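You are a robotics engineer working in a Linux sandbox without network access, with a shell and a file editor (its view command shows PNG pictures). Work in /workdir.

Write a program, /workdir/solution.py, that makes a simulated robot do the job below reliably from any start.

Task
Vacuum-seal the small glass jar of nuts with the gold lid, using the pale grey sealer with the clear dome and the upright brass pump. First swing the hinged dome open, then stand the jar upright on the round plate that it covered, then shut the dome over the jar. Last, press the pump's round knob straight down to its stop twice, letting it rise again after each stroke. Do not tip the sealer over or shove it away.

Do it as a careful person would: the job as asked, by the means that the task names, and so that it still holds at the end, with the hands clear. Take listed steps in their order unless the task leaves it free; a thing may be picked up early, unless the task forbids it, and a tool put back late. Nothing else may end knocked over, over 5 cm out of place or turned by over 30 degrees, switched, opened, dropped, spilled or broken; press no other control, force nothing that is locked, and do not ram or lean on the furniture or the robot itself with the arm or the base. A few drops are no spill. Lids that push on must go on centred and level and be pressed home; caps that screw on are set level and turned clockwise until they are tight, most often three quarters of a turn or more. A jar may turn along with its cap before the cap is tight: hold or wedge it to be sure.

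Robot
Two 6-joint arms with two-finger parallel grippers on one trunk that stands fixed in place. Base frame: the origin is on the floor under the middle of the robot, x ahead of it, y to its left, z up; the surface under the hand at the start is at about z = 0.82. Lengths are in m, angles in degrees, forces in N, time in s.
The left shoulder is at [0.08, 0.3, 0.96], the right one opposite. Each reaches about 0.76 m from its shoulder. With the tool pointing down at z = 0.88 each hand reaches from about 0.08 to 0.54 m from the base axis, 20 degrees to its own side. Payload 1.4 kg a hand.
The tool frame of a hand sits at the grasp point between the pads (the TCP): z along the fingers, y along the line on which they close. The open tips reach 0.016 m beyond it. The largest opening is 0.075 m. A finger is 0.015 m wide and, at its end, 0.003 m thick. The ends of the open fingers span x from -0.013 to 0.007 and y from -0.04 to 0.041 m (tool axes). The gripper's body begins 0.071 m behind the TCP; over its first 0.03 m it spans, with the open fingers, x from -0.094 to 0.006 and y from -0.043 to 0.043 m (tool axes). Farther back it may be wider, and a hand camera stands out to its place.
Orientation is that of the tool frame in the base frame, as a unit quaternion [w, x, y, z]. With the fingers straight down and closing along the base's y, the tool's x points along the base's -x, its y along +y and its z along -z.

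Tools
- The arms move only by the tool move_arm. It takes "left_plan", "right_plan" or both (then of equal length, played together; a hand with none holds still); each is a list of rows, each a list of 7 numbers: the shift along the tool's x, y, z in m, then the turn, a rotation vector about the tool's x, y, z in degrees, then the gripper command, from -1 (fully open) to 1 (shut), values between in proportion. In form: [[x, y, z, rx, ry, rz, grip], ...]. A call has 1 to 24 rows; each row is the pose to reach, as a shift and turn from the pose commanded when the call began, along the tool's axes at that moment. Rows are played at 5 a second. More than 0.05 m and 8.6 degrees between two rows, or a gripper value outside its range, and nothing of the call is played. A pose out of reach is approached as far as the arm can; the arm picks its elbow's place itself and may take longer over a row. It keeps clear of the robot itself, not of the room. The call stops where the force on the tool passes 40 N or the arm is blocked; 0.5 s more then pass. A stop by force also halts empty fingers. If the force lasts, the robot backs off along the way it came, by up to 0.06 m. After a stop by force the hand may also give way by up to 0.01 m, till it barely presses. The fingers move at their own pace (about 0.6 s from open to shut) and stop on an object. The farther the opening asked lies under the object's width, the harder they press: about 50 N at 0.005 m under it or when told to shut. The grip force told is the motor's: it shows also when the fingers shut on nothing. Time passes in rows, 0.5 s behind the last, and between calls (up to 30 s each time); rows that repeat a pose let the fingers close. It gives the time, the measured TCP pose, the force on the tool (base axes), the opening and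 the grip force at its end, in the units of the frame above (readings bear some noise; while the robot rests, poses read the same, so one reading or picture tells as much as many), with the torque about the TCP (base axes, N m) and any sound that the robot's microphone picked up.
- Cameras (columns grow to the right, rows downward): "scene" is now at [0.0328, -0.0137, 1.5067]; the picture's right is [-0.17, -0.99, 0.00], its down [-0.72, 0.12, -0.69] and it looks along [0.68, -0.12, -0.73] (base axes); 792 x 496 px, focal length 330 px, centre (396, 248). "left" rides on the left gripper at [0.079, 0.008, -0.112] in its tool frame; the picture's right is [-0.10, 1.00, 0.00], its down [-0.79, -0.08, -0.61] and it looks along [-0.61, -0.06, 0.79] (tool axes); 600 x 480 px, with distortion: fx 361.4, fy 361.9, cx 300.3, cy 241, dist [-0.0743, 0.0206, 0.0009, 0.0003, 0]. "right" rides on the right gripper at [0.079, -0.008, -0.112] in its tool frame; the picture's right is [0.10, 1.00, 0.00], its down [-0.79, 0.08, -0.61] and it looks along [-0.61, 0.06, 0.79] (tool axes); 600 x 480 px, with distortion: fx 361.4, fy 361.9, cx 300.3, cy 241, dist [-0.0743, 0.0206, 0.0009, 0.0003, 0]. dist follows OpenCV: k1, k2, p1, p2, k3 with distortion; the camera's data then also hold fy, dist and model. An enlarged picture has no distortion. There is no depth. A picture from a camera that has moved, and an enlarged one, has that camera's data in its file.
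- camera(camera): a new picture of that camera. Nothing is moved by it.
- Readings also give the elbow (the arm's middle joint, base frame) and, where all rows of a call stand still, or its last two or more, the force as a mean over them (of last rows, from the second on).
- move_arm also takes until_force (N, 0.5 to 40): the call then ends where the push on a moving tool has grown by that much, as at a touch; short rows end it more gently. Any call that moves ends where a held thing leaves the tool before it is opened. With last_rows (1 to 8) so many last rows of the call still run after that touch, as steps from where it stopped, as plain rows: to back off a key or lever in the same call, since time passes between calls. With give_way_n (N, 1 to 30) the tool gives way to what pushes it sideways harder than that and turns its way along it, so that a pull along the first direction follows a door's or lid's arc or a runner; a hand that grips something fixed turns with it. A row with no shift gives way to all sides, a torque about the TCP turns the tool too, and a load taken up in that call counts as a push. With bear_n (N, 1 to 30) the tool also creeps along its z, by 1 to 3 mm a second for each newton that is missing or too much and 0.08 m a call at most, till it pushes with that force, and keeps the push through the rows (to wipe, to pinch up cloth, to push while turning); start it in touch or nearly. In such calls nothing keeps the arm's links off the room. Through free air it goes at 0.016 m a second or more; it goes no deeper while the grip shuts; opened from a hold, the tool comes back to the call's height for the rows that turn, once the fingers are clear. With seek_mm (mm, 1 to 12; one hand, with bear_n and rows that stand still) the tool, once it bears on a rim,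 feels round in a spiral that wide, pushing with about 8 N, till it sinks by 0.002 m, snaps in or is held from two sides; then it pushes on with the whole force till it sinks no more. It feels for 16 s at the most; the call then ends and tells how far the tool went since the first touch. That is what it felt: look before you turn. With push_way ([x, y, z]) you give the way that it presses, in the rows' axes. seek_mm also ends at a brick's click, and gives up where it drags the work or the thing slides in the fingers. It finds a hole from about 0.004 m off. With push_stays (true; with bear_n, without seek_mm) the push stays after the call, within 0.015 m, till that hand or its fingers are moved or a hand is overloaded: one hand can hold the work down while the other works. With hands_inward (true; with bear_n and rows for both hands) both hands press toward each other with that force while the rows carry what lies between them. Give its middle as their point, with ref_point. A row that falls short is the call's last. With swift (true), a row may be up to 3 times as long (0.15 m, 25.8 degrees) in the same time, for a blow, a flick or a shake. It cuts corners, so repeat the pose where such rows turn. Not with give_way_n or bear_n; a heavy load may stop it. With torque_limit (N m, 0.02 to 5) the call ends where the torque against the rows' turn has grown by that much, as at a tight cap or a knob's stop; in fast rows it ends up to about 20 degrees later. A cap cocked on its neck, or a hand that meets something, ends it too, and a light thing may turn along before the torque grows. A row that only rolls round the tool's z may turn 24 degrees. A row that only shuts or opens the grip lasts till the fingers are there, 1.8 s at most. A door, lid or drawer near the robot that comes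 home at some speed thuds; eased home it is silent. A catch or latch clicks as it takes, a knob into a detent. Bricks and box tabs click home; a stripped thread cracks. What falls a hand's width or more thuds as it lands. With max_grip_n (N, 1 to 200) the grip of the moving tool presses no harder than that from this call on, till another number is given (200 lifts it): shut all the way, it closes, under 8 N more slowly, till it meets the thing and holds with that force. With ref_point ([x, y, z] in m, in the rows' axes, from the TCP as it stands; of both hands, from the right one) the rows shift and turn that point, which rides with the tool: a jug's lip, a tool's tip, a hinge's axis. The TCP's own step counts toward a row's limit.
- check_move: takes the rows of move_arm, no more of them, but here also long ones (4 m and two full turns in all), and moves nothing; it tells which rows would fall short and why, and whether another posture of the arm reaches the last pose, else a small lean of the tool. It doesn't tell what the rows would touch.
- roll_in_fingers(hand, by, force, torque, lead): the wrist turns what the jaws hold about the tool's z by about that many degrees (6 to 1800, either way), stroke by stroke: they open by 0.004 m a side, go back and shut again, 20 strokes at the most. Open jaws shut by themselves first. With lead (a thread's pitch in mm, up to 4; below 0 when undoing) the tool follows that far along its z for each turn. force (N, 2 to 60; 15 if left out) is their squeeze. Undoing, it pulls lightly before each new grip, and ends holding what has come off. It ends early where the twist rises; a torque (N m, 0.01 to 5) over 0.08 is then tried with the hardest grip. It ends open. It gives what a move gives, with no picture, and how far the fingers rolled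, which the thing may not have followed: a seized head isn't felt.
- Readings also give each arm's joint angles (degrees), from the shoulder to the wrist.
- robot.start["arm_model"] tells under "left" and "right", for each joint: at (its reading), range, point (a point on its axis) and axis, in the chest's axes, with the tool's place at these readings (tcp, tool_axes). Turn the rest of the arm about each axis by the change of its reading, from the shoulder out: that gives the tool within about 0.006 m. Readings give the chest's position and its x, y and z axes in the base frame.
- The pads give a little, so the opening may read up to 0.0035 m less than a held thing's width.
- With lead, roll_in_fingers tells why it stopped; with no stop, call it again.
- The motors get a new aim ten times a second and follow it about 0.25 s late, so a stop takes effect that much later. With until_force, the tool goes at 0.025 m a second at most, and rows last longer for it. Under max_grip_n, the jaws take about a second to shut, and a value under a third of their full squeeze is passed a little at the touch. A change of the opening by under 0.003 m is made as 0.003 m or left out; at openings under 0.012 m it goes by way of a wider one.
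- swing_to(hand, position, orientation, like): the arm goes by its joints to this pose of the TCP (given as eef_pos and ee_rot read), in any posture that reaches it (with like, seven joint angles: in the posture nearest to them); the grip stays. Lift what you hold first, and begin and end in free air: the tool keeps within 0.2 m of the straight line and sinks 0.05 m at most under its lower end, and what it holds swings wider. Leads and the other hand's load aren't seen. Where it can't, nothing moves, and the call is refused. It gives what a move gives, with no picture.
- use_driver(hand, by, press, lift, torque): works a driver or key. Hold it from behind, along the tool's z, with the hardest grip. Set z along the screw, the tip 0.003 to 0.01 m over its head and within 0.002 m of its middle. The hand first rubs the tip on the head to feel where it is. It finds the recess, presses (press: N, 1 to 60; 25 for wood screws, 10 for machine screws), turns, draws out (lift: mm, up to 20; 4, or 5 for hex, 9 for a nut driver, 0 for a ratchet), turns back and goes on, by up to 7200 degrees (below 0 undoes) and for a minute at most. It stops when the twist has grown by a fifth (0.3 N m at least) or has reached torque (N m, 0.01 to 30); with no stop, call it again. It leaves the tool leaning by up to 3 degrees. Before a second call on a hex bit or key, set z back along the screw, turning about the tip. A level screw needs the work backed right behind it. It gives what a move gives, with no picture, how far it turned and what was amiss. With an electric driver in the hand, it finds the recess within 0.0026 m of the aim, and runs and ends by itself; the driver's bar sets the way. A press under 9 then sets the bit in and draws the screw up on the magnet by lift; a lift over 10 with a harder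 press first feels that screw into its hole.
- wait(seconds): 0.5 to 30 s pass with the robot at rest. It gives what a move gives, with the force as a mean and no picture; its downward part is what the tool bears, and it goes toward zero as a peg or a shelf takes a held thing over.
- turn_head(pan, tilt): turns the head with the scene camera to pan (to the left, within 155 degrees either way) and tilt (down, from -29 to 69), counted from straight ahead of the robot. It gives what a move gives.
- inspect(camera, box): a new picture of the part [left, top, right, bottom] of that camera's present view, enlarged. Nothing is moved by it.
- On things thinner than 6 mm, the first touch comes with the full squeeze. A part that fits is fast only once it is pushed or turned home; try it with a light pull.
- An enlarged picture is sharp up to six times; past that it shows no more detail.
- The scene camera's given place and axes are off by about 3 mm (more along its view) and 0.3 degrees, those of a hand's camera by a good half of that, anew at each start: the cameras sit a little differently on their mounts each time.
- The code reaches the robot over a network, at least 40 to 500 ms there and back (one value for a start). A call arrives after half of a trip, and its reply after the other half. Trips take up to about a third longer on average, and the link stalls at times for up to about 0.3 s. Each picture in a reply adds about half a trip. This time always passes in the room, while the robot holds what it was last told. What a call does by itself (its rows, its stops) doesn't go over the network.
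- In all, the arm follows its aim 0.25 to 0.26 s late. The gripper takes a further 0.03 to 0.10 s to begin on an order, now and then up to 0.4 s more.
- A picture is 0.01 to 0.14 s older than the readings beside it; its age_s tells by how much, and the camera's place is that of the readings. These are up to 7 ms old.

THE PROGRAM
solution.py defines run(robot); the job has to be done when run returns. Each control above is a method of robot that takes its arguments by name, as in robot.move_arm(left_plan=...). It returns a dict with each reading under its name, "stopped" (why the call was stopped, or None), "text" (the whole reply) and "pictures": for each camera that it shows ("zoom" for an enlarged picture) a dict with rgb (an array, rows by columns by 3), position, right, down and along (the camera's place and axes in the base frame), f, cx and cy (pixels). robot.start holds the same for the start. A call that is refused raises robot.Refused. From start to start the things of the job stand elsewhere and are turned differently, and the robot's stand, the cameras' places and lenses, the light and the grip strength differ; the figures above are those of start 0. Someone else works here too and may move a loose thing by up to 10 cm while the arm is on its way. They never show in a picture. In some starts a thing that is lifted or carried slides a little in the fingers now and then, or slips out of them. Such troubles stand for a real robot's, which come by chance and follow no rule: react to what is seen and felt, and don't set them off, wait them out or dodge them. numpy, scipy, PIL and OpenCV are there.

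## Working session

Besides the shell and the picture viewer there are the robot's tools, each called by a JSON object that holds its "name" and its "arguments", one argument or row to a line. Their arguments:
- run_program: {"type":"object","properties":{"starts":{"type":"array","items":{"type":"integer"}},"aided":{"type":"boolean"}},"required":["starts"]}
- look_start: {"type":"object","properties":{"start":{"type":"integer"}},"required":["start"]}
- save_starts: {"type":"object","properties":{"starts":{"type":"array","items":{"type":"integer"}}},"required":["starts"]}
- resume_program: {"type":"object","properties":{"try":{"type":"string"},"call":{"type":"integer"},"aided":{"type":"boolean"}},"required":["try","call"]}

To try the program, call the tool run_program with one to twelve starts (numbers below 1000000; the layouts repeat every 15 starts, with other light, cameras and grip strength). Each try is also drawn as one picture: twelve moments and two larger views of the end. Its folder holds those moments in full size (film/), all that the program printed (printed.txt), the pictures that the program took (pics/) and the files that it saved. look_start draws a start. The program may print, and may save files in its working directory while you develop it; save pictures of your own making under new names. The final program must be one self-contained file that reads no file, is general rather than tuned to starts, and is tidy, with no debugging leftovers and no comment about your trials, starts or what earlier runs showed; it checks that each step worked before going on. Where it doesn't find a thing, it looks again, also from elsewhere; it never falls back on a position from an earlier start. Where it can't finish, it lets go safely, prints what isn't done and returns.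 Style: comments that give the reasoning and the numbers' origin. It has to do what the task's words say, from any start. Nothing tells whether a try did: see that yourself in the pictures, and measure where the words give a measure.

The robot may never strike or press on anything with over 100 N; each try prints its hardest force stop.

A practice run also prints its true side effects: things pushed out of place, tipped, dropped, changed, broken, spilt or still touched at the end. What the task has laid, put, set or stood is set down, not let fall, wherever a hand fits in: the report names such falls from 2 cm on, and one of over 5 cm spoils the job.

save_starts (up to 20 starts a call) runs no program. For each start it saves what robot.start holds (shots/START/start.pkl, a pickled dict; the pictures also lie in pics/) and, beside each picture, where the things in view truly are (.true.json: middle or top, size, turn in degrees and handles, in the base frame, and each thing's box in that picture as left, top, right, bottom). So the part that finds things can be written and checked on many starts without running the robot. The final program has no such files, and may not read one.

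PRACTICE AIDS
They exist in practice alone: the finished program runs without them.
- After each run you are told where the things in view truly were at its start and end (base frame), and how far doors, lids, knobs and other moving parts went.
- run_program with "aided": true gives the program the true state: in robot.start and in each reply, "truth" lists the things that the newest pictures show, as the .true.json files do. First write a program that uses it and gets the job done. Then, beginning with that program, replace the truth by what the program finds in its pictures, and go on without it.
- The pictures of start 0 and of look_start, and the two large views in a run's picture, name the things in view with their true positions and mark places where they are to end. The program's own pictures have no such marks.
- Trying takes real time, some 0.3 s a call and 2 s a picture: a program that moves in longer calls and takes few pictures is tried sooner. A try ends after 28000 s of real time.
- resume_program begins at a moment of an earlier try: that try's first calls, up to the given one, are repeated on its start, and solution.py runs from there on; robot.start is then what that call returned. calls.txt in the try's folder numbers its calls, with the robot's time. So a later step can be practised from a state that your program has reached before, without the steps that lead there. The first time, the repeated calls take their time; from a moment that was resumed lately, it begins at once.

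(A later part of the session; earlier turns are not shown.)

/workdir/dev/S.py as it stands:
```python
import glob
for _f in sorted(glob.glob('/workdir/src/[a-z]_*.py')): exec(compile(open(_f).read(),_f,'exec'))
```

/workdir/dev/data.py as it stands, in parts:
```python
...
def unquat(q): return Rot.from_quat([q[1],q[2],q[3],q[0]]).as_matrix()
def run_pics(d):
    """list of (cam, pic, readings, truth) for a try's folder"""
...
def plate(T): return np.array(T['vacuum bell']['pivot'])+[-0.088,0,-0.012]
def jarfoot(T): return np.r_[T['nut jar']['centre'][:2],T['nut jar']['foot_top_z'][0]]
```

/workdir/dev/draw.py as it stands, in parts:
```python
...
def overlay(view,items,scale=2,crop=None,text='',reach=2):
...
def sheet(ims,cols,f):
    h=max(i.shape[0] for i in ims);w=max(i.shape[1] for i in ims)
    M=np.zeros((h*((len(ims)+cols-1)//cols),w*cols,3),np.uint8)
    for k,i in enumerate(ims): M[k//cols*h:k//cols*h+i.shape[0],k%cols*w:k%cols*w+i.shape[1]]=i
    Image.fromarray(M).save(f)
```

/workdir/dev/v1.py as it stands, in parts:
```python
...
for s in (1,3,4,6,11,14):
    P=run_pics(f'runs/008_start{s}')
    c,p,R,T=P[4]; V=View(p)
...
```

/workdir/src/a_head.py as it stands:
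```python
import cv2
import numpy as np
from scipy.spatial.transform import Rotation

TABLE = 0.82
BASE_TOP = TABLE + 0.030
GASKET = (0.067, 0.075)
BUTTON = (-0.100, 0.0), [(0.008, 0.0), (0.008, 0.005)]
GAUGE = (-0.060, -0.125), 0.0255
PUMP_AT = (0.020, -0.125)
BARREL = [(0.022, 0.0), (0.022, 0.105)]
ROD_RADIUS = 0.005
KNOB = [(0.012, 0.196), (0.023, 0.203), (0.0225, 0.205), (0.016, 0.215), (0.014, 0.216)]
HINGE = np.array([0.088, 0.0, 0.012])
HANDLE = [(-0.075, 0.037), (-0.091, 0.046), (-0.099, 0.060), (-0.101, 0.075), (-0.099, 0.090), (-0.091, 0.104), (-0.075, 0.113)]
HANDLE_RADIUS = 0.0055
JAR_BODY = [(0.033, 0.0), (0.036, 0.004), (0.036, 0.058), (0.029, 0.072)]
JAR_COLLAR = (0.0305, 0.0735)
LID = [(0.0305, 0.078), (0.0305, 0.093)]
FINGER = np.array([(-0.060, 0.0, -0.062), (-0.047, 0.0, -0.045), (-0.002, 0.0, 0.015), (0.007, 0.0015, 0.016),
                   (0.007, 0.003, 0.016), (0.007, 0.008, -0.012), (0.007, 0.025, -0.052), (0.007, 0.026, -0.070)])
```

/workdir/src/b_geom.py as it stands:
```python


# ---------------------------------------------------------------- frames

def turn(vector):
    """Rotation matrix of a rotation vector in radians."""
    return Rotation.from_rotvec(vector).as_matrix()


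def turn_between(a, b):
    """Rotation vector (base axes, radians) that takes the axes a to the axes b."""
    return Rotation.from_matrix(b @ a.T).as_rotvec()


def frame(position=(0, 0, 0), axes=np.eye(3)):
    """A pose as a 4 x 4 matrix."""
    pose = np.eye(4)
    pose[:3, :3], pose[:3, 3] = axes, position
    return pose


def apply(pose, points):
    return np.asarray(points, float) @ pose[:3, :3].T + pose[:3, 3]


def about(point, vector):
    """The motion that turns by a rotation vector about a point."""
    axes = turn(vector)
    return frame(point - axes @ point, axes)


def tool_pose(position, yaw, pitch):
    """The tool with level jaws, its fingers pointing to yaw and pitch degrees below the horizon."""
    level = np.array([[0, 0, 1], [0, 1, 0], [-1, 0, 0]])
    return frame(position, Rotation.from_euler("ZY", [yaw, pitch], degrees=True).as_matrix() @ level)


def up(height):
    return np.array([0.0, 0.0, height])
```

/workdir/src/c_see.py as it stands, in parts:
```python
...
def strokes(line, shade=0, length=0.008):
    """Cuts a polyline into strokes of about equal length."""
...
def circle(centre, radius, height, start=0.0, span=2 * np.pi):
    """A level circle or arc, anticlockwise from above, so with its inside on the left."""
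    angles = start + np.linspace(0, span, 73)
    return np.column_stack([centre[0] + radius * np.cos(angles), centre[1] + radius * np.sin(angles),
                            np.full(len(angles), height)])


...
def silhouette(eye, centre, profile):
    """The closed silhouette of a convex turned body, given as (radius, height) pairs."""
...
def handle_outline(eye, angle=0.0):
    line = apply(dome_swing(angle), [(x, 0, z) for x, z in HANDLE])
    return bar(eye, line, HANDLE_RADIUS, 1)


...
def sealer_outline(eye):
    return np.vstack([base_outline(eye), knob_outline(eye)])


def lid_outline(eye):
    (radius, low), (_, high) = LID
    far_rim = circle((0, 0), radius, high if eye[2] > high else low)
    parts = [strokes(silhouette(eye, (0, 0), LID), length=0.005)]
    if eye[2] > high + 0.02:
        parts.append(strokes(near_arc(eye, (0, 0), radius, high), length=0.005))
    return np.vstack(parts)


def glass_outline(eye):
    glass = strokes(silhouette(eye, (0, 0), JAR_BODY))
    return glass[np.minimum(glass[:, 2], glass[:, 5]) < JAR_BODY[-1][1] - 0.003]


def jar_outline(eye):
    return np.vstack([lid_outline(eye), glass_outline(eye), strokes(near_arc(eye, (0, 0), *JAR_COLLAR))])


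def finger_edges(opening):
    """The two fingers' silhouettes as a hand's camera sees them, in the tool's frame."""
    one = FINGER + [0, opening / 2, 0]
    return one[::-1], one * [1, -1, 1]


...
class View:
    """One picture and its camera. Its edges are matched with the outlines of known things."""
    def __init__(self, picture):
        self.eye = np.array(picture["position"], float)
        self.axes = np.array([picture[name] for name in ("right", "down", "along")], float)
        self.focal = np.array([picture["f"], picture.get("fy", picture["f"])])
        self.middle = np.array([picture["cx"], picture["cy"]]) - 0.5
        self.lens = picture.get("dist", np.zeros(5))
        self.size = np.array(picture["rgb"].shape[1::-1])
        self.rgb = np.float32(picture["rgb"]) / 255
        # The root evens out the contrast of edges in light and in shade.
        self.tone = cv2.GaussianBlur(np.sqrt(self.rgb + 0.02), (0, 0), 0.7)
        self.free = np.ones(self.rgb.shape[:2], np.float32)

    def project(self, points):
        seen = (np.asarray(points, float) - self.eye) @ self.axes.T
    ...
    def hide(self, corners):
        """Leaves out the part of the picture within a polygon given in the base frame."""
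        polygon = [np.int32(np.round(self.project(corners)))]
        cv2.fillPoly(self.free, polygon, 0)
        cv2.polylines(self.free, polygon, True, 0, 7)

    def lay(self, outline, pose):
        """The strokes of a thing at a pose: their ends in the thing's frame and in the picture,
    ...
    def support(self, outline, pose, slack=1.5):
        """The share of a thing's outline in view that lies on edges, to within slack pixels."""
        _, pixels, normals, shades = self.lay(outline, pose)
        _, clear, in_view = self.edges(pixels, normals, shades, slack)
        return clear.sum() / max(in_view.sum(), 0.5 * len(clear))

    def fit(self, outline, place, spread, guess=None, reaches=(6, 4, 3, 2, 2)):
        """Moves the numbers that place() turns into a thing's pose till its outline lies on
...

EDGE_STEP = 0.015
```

View /workdir/tmp/m1.png

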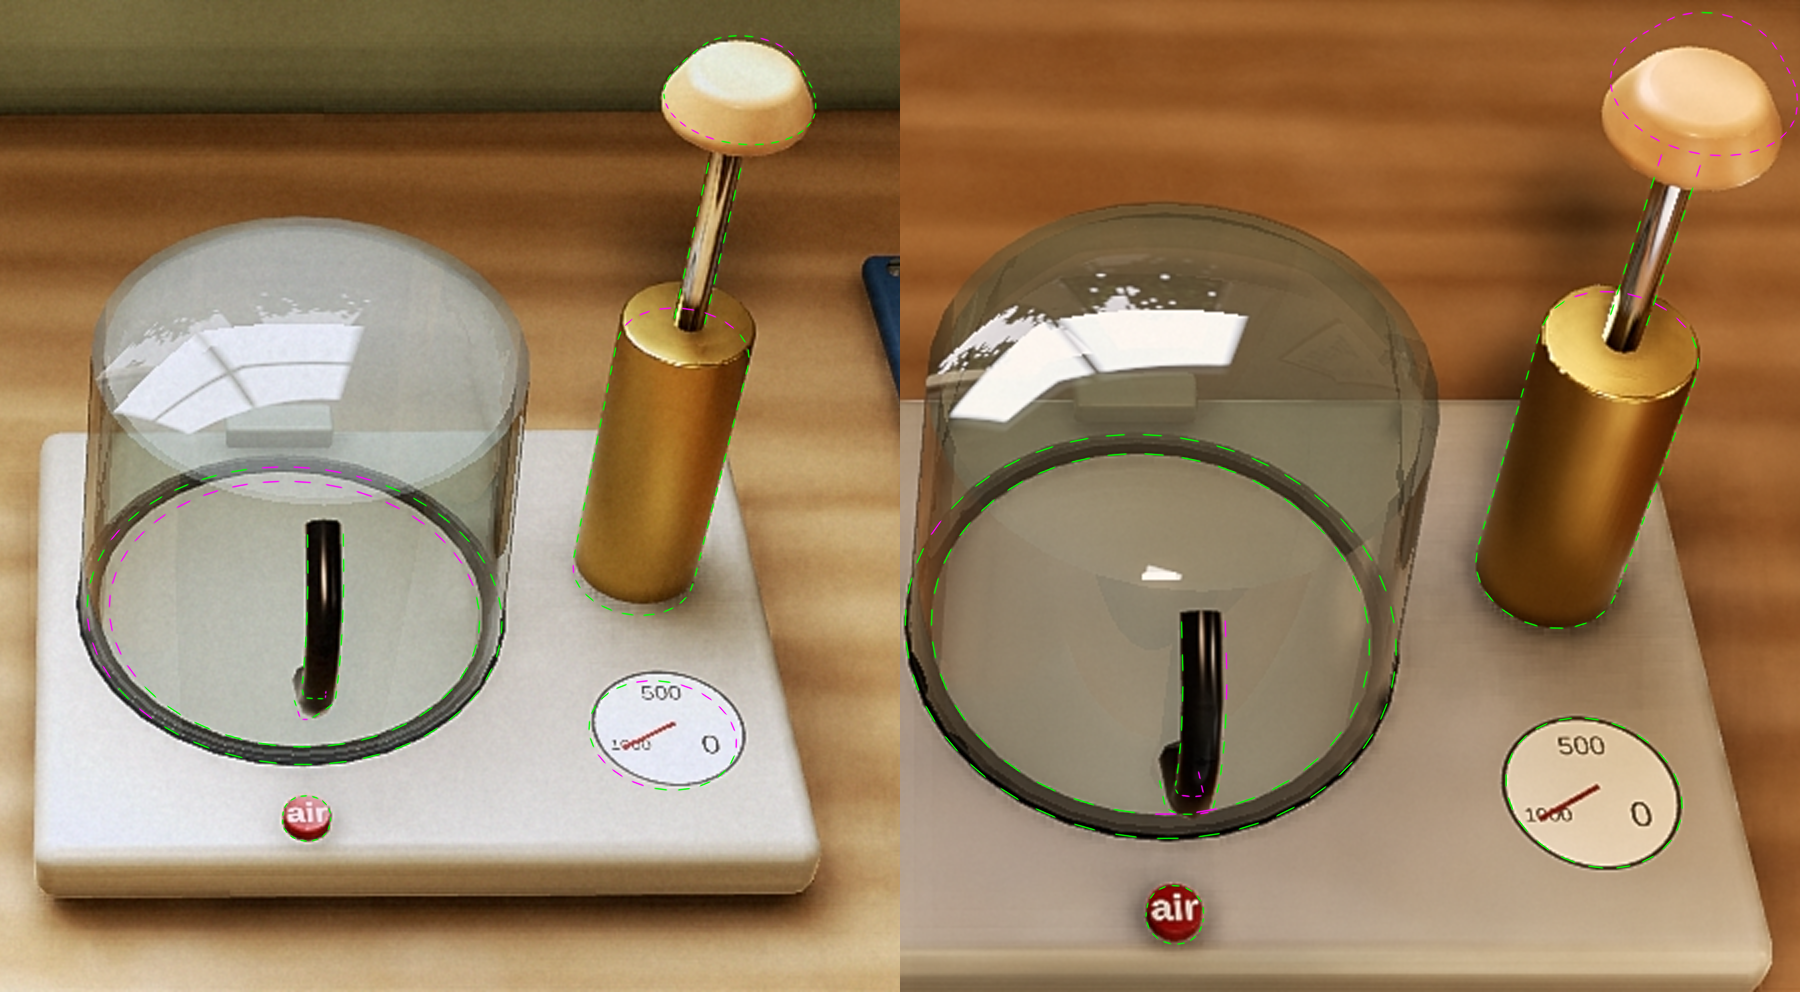

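View /workdir/tmp/m2.png

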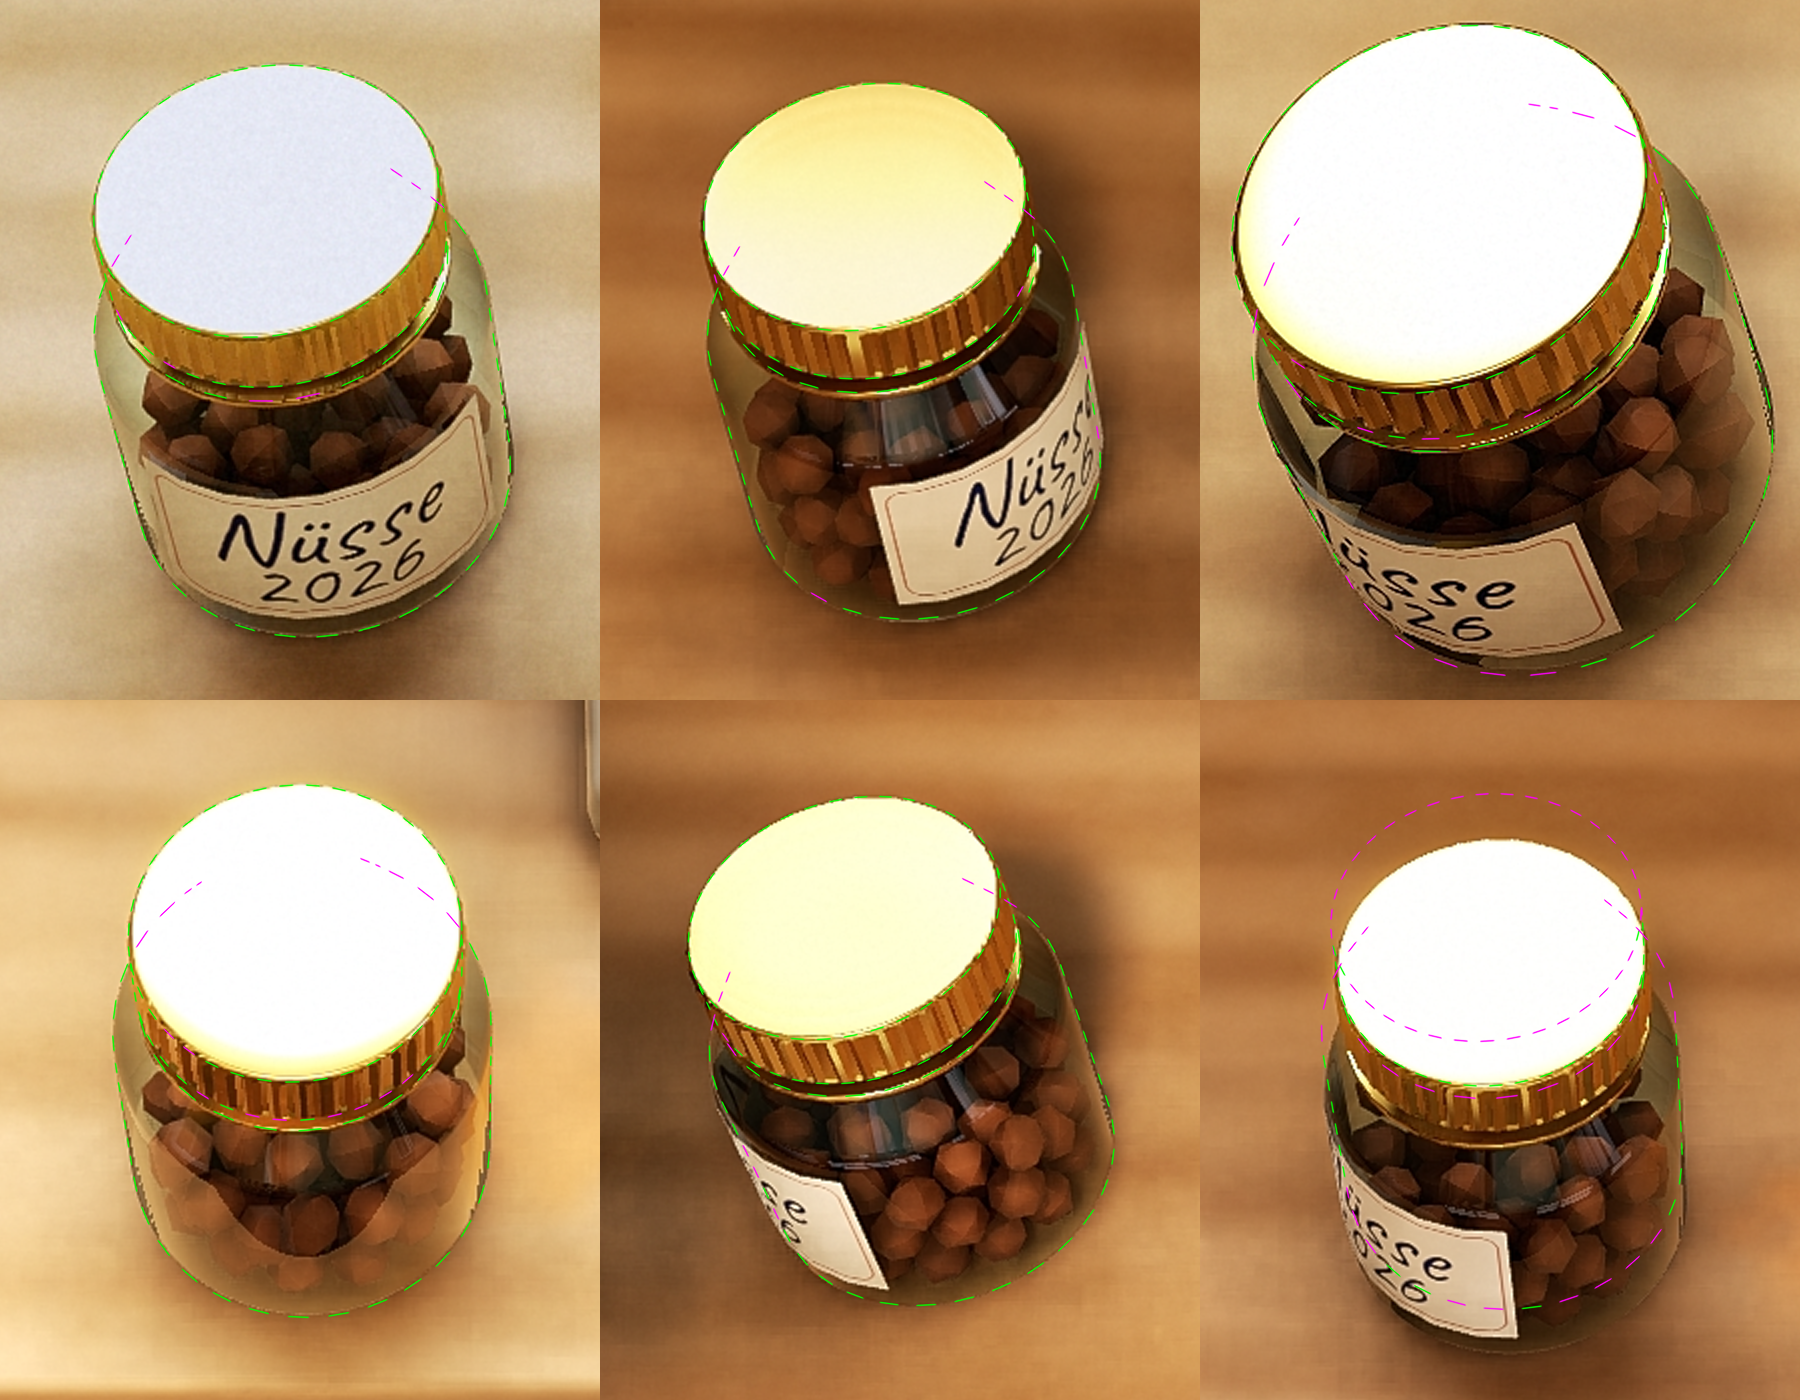

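```bash
cd /workdir; python3 - <<'E'
s=open('src/c_see.py').read()
s=s.replace('''    glass = strokes(silhouette(eye, (0, 0), JAR_BODY))
    return glass[np.minimum(glass[:, 2], glass[:, 5]) < JAR_BODY[-1][1] - 0.003]
''','''    glass = strokes(silhouette(eye, (0, 0), JAR_BODY))
    middles = (glass[:, :3] + glass[:, 3:6]) / 2
    # Left out: the neck, and what lies behind the lid.
    sight = middles[:, None] + np.linspace(0, 0.1, 21)[:, None] * unit(eye - middles)[:, None]
    behind = (np.hypot(sight[..., 0], sight[..., 1]) < LID[0][0] + 0.001) & (abs(sight[..., 2] - 0.083) < 0.012)
    return glass[~behind.any(axis=1)]
''')
s=s.replace('''

EDGE_STEP = 0.015
''','''
    def find(self, outline, place, spread, guesses=None, tries=4):
        """Like fit, but the thing may lie up to three spreads from where it is expected: its outline
        is first slid over the picture. Gives the best numbers and their support."""
        spread = np.asarray(spread, float)
        starts = []
        for guess in [np.zeros(len(spread))] if guesses is None else guesses:
            ends, pixels, normals, _ = self.lay(outline, place(guess))
            slopes = np.stack([(self.project(apply(place(guess + nudge), ends)) - pixels).mean(axis=1) * 100
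                               for nudge in np.diag(spread / 100)], axis=-1)
            mean = slopes.mean(axis=0)
            span = np.clip(3 * np.linalg.norm(mean, axis=1), 4, 200)
            for score, shift in self.slide(pixels.mean(axis=1), normals, span, tries):
                # The numbers that shift the outline so and distort it least.
                flat = slopes.reshape(-1, len(spread))
                change = np.linalg.solve(flat.T @ flat / len(slopes) + 4 * np.eye(len(spread)), mean.T @ shift)
                starts.append((score, guess + change * spread))
        starts.sort(key=lambda start: -start[0])
        fits = [self.fit(outline, place, spread, guess) for _, guess in starts[:tries]]
        return max(((x, self.support(outline, place(x))) for x in fits),
                   key=lambda found: found[1] - 0.002 * np.sum((found[0] / spread) ** 2))

    def slide(self, spots, normals, span, count):
        """The best shifts within span pixels for spots on edges with these normals, with scores."""
        if self.grain is None:
            self.grain = edge_field(self.tone, 2.0) * self.free
        wide, high = np.int32(span)
        padded = np.pad(self.grain, ((2 * high, 2 * high), (2 * wide, 2 * wide)))
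        score = np.zeros((2 * high + 1, 2 * wide + 1), np.float32)
        for (u, v), (nu, nv) in zip(np.int32(np.round(spots)), normals):
            if -wide <= u < self.size[0] + wide and -high <= v < self.size[1] + high:
                score += (padded[v + high:v + 3 * high + 1, u + wide:u + 3 * wide + 1] * np.complex64(nu - 1j * nv) ** 2).real
        return [(score[v, u] / len(spots), np.array([u - wide, v - high])) for v, u in peaks(score, 4, count)]


def edge_field(tone, blur):
    """Per pixel a complex number: twice the direction of the edge's normal, and its clearness up to 1."""
    slope = cv2.Sobel(tone, cv2.CV_32F, 1, 0, scale=0.125) + 1j * cv2.Sobel(tone, cv2.CV_32F, 0, 1, scale=0.125)
    field = (slope ** 2).sum(axis=2) / ((abs(slope) ** 2).sum(axis=2) + 0.03 ** 2)
    return cv2.GaussianBlur(field.real, (0, 0), blur) + 1j * cv2.GaussianBlur(field.imag, (0, 0), blur)


def peaks(score, apart, count):
    """Rows and columns of the highest local maxima."""
    tops = np.argwhere(score == cv2.dilate(score, np.ones((2 * apart + 1,) * 2, np.uint8)))
    return tops[np.argsort(-score[tuple(tops.T)])[:count]]


EDGE_STEP = 0.015
''')
s=s.replace('''        self.free = np.ones(self.rgb.shape[:2], np.float32)
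''','''        self.free = np.ones(self.rgb.shape[:2], np.float32)
        self.grain = None
''')
s=s.replace('''    far_rim = circle((0, 0), radius, high if eye[2] > high else low)
''','')
open('src/c_see.py','w').write(s)
s=open('src/b_geom.py').read()
s+='''

def unit(vectors):
    return vectors / np.linalg.norm(vectors, axis=-1, keepdims=True)
'''
open('src/b_geom.py','w').write(s)
s=open('src/a_head.py').read()
s=s.replace("KNOB = [(0.012, 0.196), (0.023, 0.203), (0.0225, 0.205), (0.016, 0.215), (0.014, 0.216)]","KNOB = [(0.012, 0.188), (0.023, 0.194), (0.0225, 0.197), (0.016, 0.207), (0.014, 0.208)]")
s=s.replace("(0.022, 0.105)]","(0.022, 0.110)]")
open('src/a_head.py','w').write(s)
E
cat > dev/hv.py <<'E'
from data import *
from S import *
from draw import *
def read_pose(R,h): return frame(R[h+'_eef_pos'],unquat(R[h+'_ee_rot']))
def handview(p,R,h):
    V=View(p); Tl=read_pose(R,h); w=R[h+'_gripper_width']
    for e in finger_edges(w): V.hide(apply(Tl,e))
    V.hide(apply(Tl,[(0.007,-0.06,-0.062),(0.007,0.06,-0.062),(-0.06,0.06,-0.09),(-0.06,-0.06,-0.09)]))
    return V,Tl
WR=np.array([-0.043,0,-0.13])
def errpose(x): return frame(x[:3])@about(WR,x[3:6])
def handplace(Tl,obj): return lambda x:Tl@np.linalg.inv(Tl@errpose(x))@obj
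SP=[.005,.005,.005,.035,.05,.035]
E
cat > dev/v2.py <<'E'
import sys,time; sys.path.insert(0,'dev')
from hv import *
ims={k:[] for k in range(8)}
so=lambda e:np.vstack([sealer_outline(e),handle_outline(e)])
for s in (1,3,4,6,11,14):
    P=run_pics(f'runs/008_start{s}')
    for k,(c,p,R,T) in enumerate(P[6:]):
        V,Tl=handview(p,R,c)
        o,obj=(so,frame(plate(T))) if k<2 else (knob_outline,frame(plate(T))) if k<4 else (jar_outline,frame(jarfoot(T)))
        pl=handplace(Tl,obj); t=time.time()
        x,sup=V.find(o,pl,SP)
        E=errpose(x); d=(Tl@E)[:3,3]-Tl[:3,3]
        print(s,k,c,'t',(x[:3]*1000).round(1),'r',np.degrees(x[3:]).round(1),'tcp(tool)',(E[:3,3]*1000).round(1),'tcp(base)',(d*1000).round(1),'sup %.2f'%sup,'%.2fs'%(time.time()-t))
        ims[k].append(overlay(V,[(o,pl(x))],2,(900,620) if k<2 else (450,450),f'{s} {sup:.2f}'))
sheet(ims[0][:2]+ims[1][:4],2,'tmp/m1.png'); sheet(ims[2][:4]+ims[3][:4],4,'tmp/m2.png'); sheet(ims[4]+ims[5]+ims[7][:4],4,'tmp/m3.png')
E
python3 dev/v2.py
```

```text
1 0 right t [ 1.  -6.8 10.6] r [-0.6  3.3 -1.4] tcp(tool) [ 8.4 -6.6  7.9] tcp(base) [  0.7  -6.6 -11.5] sup 0.86 0.10s
1 1 right t [ 2.1 -2.  12. ] r [-0.4  3.3 -1.7] tcp(tool) [ 9.4 -2.5  9.4] tcp(base) [  4.6  -2.2 -12.5] sup 0.79 0.10s
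1 2 right t [ 4.2 -0.3  1.5] r [ 0.2  3.5 -0.2] tcp(tool) [12.  -0.9 -1.3] tcp(base) [ -3.7  -1.5 -11.4] sup 0.85 0.05s
1 3 right t [ 7.1 -1.6  5.8] r [ 0.6  1.5 -0.4] tcp(tool) [10.6 -3.2  4.6] tcp(base) [  2.9  -2.7 -11.2] sup 0.72 0.05s
1 4 right t [ 3.3 -2.1  4.1] r [0.2 4.  1.4] tcp(tool) [12.2 -1.3  0.8] tcp(base) [-4.2 -6.1 -9.9] sup 0.84 0.06s
1 5 right t [ 3.4 -3.   4.7] r [0.7 4.3 1.1] tcp(tool) [13.2 -3.7  1.1] tcp(base) [ -2.9  -8.2 -10.6] sup 0.79 0.06s
1 6 left t [ 0.4  1.2 -0.8] r [-1.  -0.3  0.2] tcp(tool) [-0.3  3.7 -0.6] tcp(base) [1.2 3.5 0.6] sup 0.85 0.07s
1 7 left t [-1.8  1.2 -0.7] r [-0.9  0.3  0.2] tcp(tool) [-1.2  3.4 -0.9] tcp(base) [1.5 3.1 1.5] sup 0.86 0.06s
3 0 right t [0.9 2.  7.4] r [ 3.2 -0.4 -2.7] tcp(tool) [-0.4 -7.3  7.4] tcp(base) [ 5.9 -7.2 -4.6] sup 0.87 0.09s
3 1 right t [-1.5 -1.7  0.5] r [ 1.3  0.8 -1.7] tcp(tool) [ 0.1 -6.1 -0.1] tcp(base) [-0.1 -6.1 -0.2] sup 0.54 0.10s
3 2 right t [ 6.7 -0.   3.2] r [ 0.4  2.  -1.6] tcp(tool) [11.1 -2.2  1.6] tcp(base) [ -0.4  -2.4 -11.2] sup 0.92 0.05s
3 3 right t [6.7 1.1 5.1] r [ 0.   1.4 -1.5] tcp(tool) [ 9.8 -0.1  4.1] tcp(base) [  1.8   0.3 -10.5] sup 0.70 0.05s
3 4 right t [ 5.3 -0.5  5.3] r [ 1.9  2.7 -2. ] tcp(tool) [11.3 -6.3  3.1] tcp(base) [  1.2  -7.6 -10.9] sup 0.84 0.07s
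3 5 right t [ 6.7 -1.2  4.7] r [ 1.7  2.6 -1.2] tcp(tool) [12.6 -6.   2.5] tcp(base) [ -0.1  -8.3 -11.4] sup 0.78 0.06s
3 6 left t [-1.9 -2.2 -2.8] r [-0.5  3.2  1.9] tcp(tool) [ 5.3  0.4 -5.4] tcp(base) [-7.   2.9  0. ] sup 0.82 0.06s
3 7 left t [ 4.5 -0.3 -1.9] r [-0.3  1.3  0.6] tcp(tool) [ 7.5  0.9 -3. ] tcp(base) [-6.7  3.2 -3.2] sup 0.80 0.06s
4 0 right t [ 5.3 -1.5 -7.2] r [-2.5 -3.5  0.1] tcp(tool) [-2.8  4.2 -4.9] tcp(base) [-2.   4.2  5.3] sup 0.56 0.09s
4 1 right t [ -2.9  -1.7 -11.5] r [-2.5 -2.7  0.1] tcp(tool) [-9.1  4.  -9.8] tcp(base) [-5.   3.8 12.4] sup 0.56 0.09s
4 2 right t [ -9.4   0.3 -10.1] r [-0.2 -4.   0.3] tcp(tool) [-18.6   0.9  -7.4] tcp(base) [-3.1  0.3 19.8] sup 0.60 0.05s
4 3 right t [-13.1   1.9 -11.5] r [-0.5 -2.1 -0.2] tcp(tool) [-17.9   3.  -10. ] tcp(base) [-6.2  1.7 19.7] sup 0.60 0.05s
4 4 right t [-1.8  7.  -9.8] r [-1.8 -3.3 -3.2] tcp(tool) [-9.3  9.  -7.5] tcp(base) [-7.1  5.5 12. ] sup 0.83 0.06s
4 5 right t [ -2.4   6.  -10.4] r [-2.1 -2.8 -1.1] tcp(tool) [-8.7 10.  -8.6] tcp(base) [-8.5  5.2 12.2] sup 0.81 0.06s
6 0 right t [ 0.6 -1.6 -0.3] r [-1.1 -0.5  0. ] tcp(tool) [-0.6  1.   0.1] tcp(base) [0.4 1.  0.4] sup 0.85 0.10s
6 1 right t [ 0.2 -2.  -2.9] r [-1.4 -0.8 -0.4] tcp(tool) [-1.7  0.9 -2.3] tcp(base) [-1.4  0.9  2.5] sup 0.84 0.09s
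6 2 right t [-5.3  1.1 -3.9] r [-0.4 -0.9 -0.2] tcp(tool) [-7.2  1.7 -3.3] tcp(base) [-1.7  1.5  7.8] sup 0.91 0.05s
6 3 right t [-5.4  0.1 -3.7] r [-0.2 -0.8  0.6] tcp(tool) [-7.3  1.  -3.1] tcp(base) [-1.5  0.7  7.8] sup 0.82 0.05s
6 4 right t [-0.6  2.1 -4.2] r [-0.7 -0.4 -0.8] tcp(tool) [-1.4  3.  -3.9] tcp(base) [-3.5  0.7  3.7] sup 0.84 0.06s
6 5 right t [ 0.2  2.3 -2.4] r [-0.5 -0.5 -0.7] tcp(tool) [-0.9  3.  -2.1] tcp(base) [-2.7  1.4  2.1] sup 0.82 0.06s
6 6 left t [-12.3  -1.1  -6.4] r [ 3.  -1.1 -2.2] tcp(tool) [-14.9  -9.5  -5.8] tcp(base) [ -1.7 -11.3  14.7] sup 0.76 0.07s
6 7 left t [ -4.   -4.5 -11.1] r [ 2.8 -3.  -0.5] tcp(tool) [-10.9 -11.2  -9.1] tcp(base) [-6.7 -9.1 14.1] sup 0.75 0.06s
11 0 right t [ 1.3  2.1 -4.8] r [-0.4 -2.3 -0.1] tcp(tool) [-3.9  2.9 -3.2] tcp(base) [0.  2.8 5.1] sup 0.85 0.09s
11 1 right t [-0.5  1.9 -8.6] r [-0.4 -2.3 -0.2] tcp(tool) [-5.8  2.7 -6.9] tcp(base) [-3.9  2.5  8.2] sup 0.77 0.10s
11 2 right t [-5.5 -0.1 -3.9] r [-0.1 -3.9  0.5] tcp(tool) [-14.4   0.4  -1.3] tcp(base) [ 1.8  0.9 14.3] sup 0.63 0.05s
11 3 right t [-10.2   1.8  -8.6] r [-0.6 -1.7 -0. ] tcp(tool) [-14.    3.   -7.4] tcp(base) [-4.8  1.7 15.3] sup 0.83 0.05s
11 4 right t [-1.1  4.  -2.2] r [-0.7 -2.2 -2.9] tcp(tool) [-6.1  3.7 -0.7] tcp(base) [-1.2  4.4  5.5] sup 0.80 0.06s
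11 5 right t [-0.7  3.  -6.2] r [-0.6 -1.4 -1.3] tcp(tool) [-3.8  3.4 -5.2] tcp(base) [-4.1  0.4  6. ] sup 0.74 0.06s
11 6 left t [ 0.4  2.5 -8.6] r [ 0.3 -2.1 -2. ] tcp(tool) [-4.5  0.3 -7.1] tcp(base) [-1.8  0.6  8.2] sup 0.80 0.07s
11 7 left t [  5.1   1.8 -10. ] r [ 0.2 -4.  -1. ] tcp(tool) [-4.1  0.6 -7.3] tcp(base) [-2.2  0.9  8. ] sup 0.80 0.06s
14 0 right t [ 2.2 -1.5 -6.7] r [-1.3 -1.2  0.5] tcp(tool) [-0.5  1.9 -5.9] tcp(base) [-4.2  1.9  4.2] sup 0.87 0.10s
14 1 right t [ 1.1 -1.5 -7.9] r [-1.4 -1.5  0.2] tcp(tool) [-2.3  1.8 -6.9] tcp(base) [-5.3  1.7  5. ] sup 0.86 0.10s
14 2 right t [-5.   1.5 -4.4] r [-0.6 -1.6 -0.2] tcp(tool) [-8.7  2.7 -3.3] tcp(base) [-1.5  2.7  9.2] sup 0.75 0.05s
14 3 right t [-7.3  1.2 -6.7] r [-0.3 -0.5 -0.3] tcp(tool) [-8.5  1.6 -6.3] tcp(base) [-4.4  1.6  9.7] sup 0.83 0.05s
14 4 right t [ 2.   2.5 -5.7] r [-1.2 -1.4 -0.6] tcp(tool) [-1.2  4.9 -4.7] tcp(base) [-5.1  2.   4.2] sup 0.86 0.06s
14 5 right t [ 1.9  3.  -6.1] r [-0.9 -1.  -0.5] tcp(tool) [-0.4  4.6 -5.4] tcp(base) [-5.7  1.2  4.2] sup 0.77 0.06s
14 6 left t [-3.  -1.3  4.7] r [-0.8  3.5  1.7] tcp(tool) [4.9 2.  1.8] tcp(base) [-0.8  2.8 -4.8] sup 0.83 0.06s
14 7 left t [ 3.9 -1.4  4. ] r [-1.1  2.2  1.8] tcp(tool) [8.7 2.5 2.3] tcp(base) [-2.8  4.5 -7.7] sup 0.82 0.06s
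```

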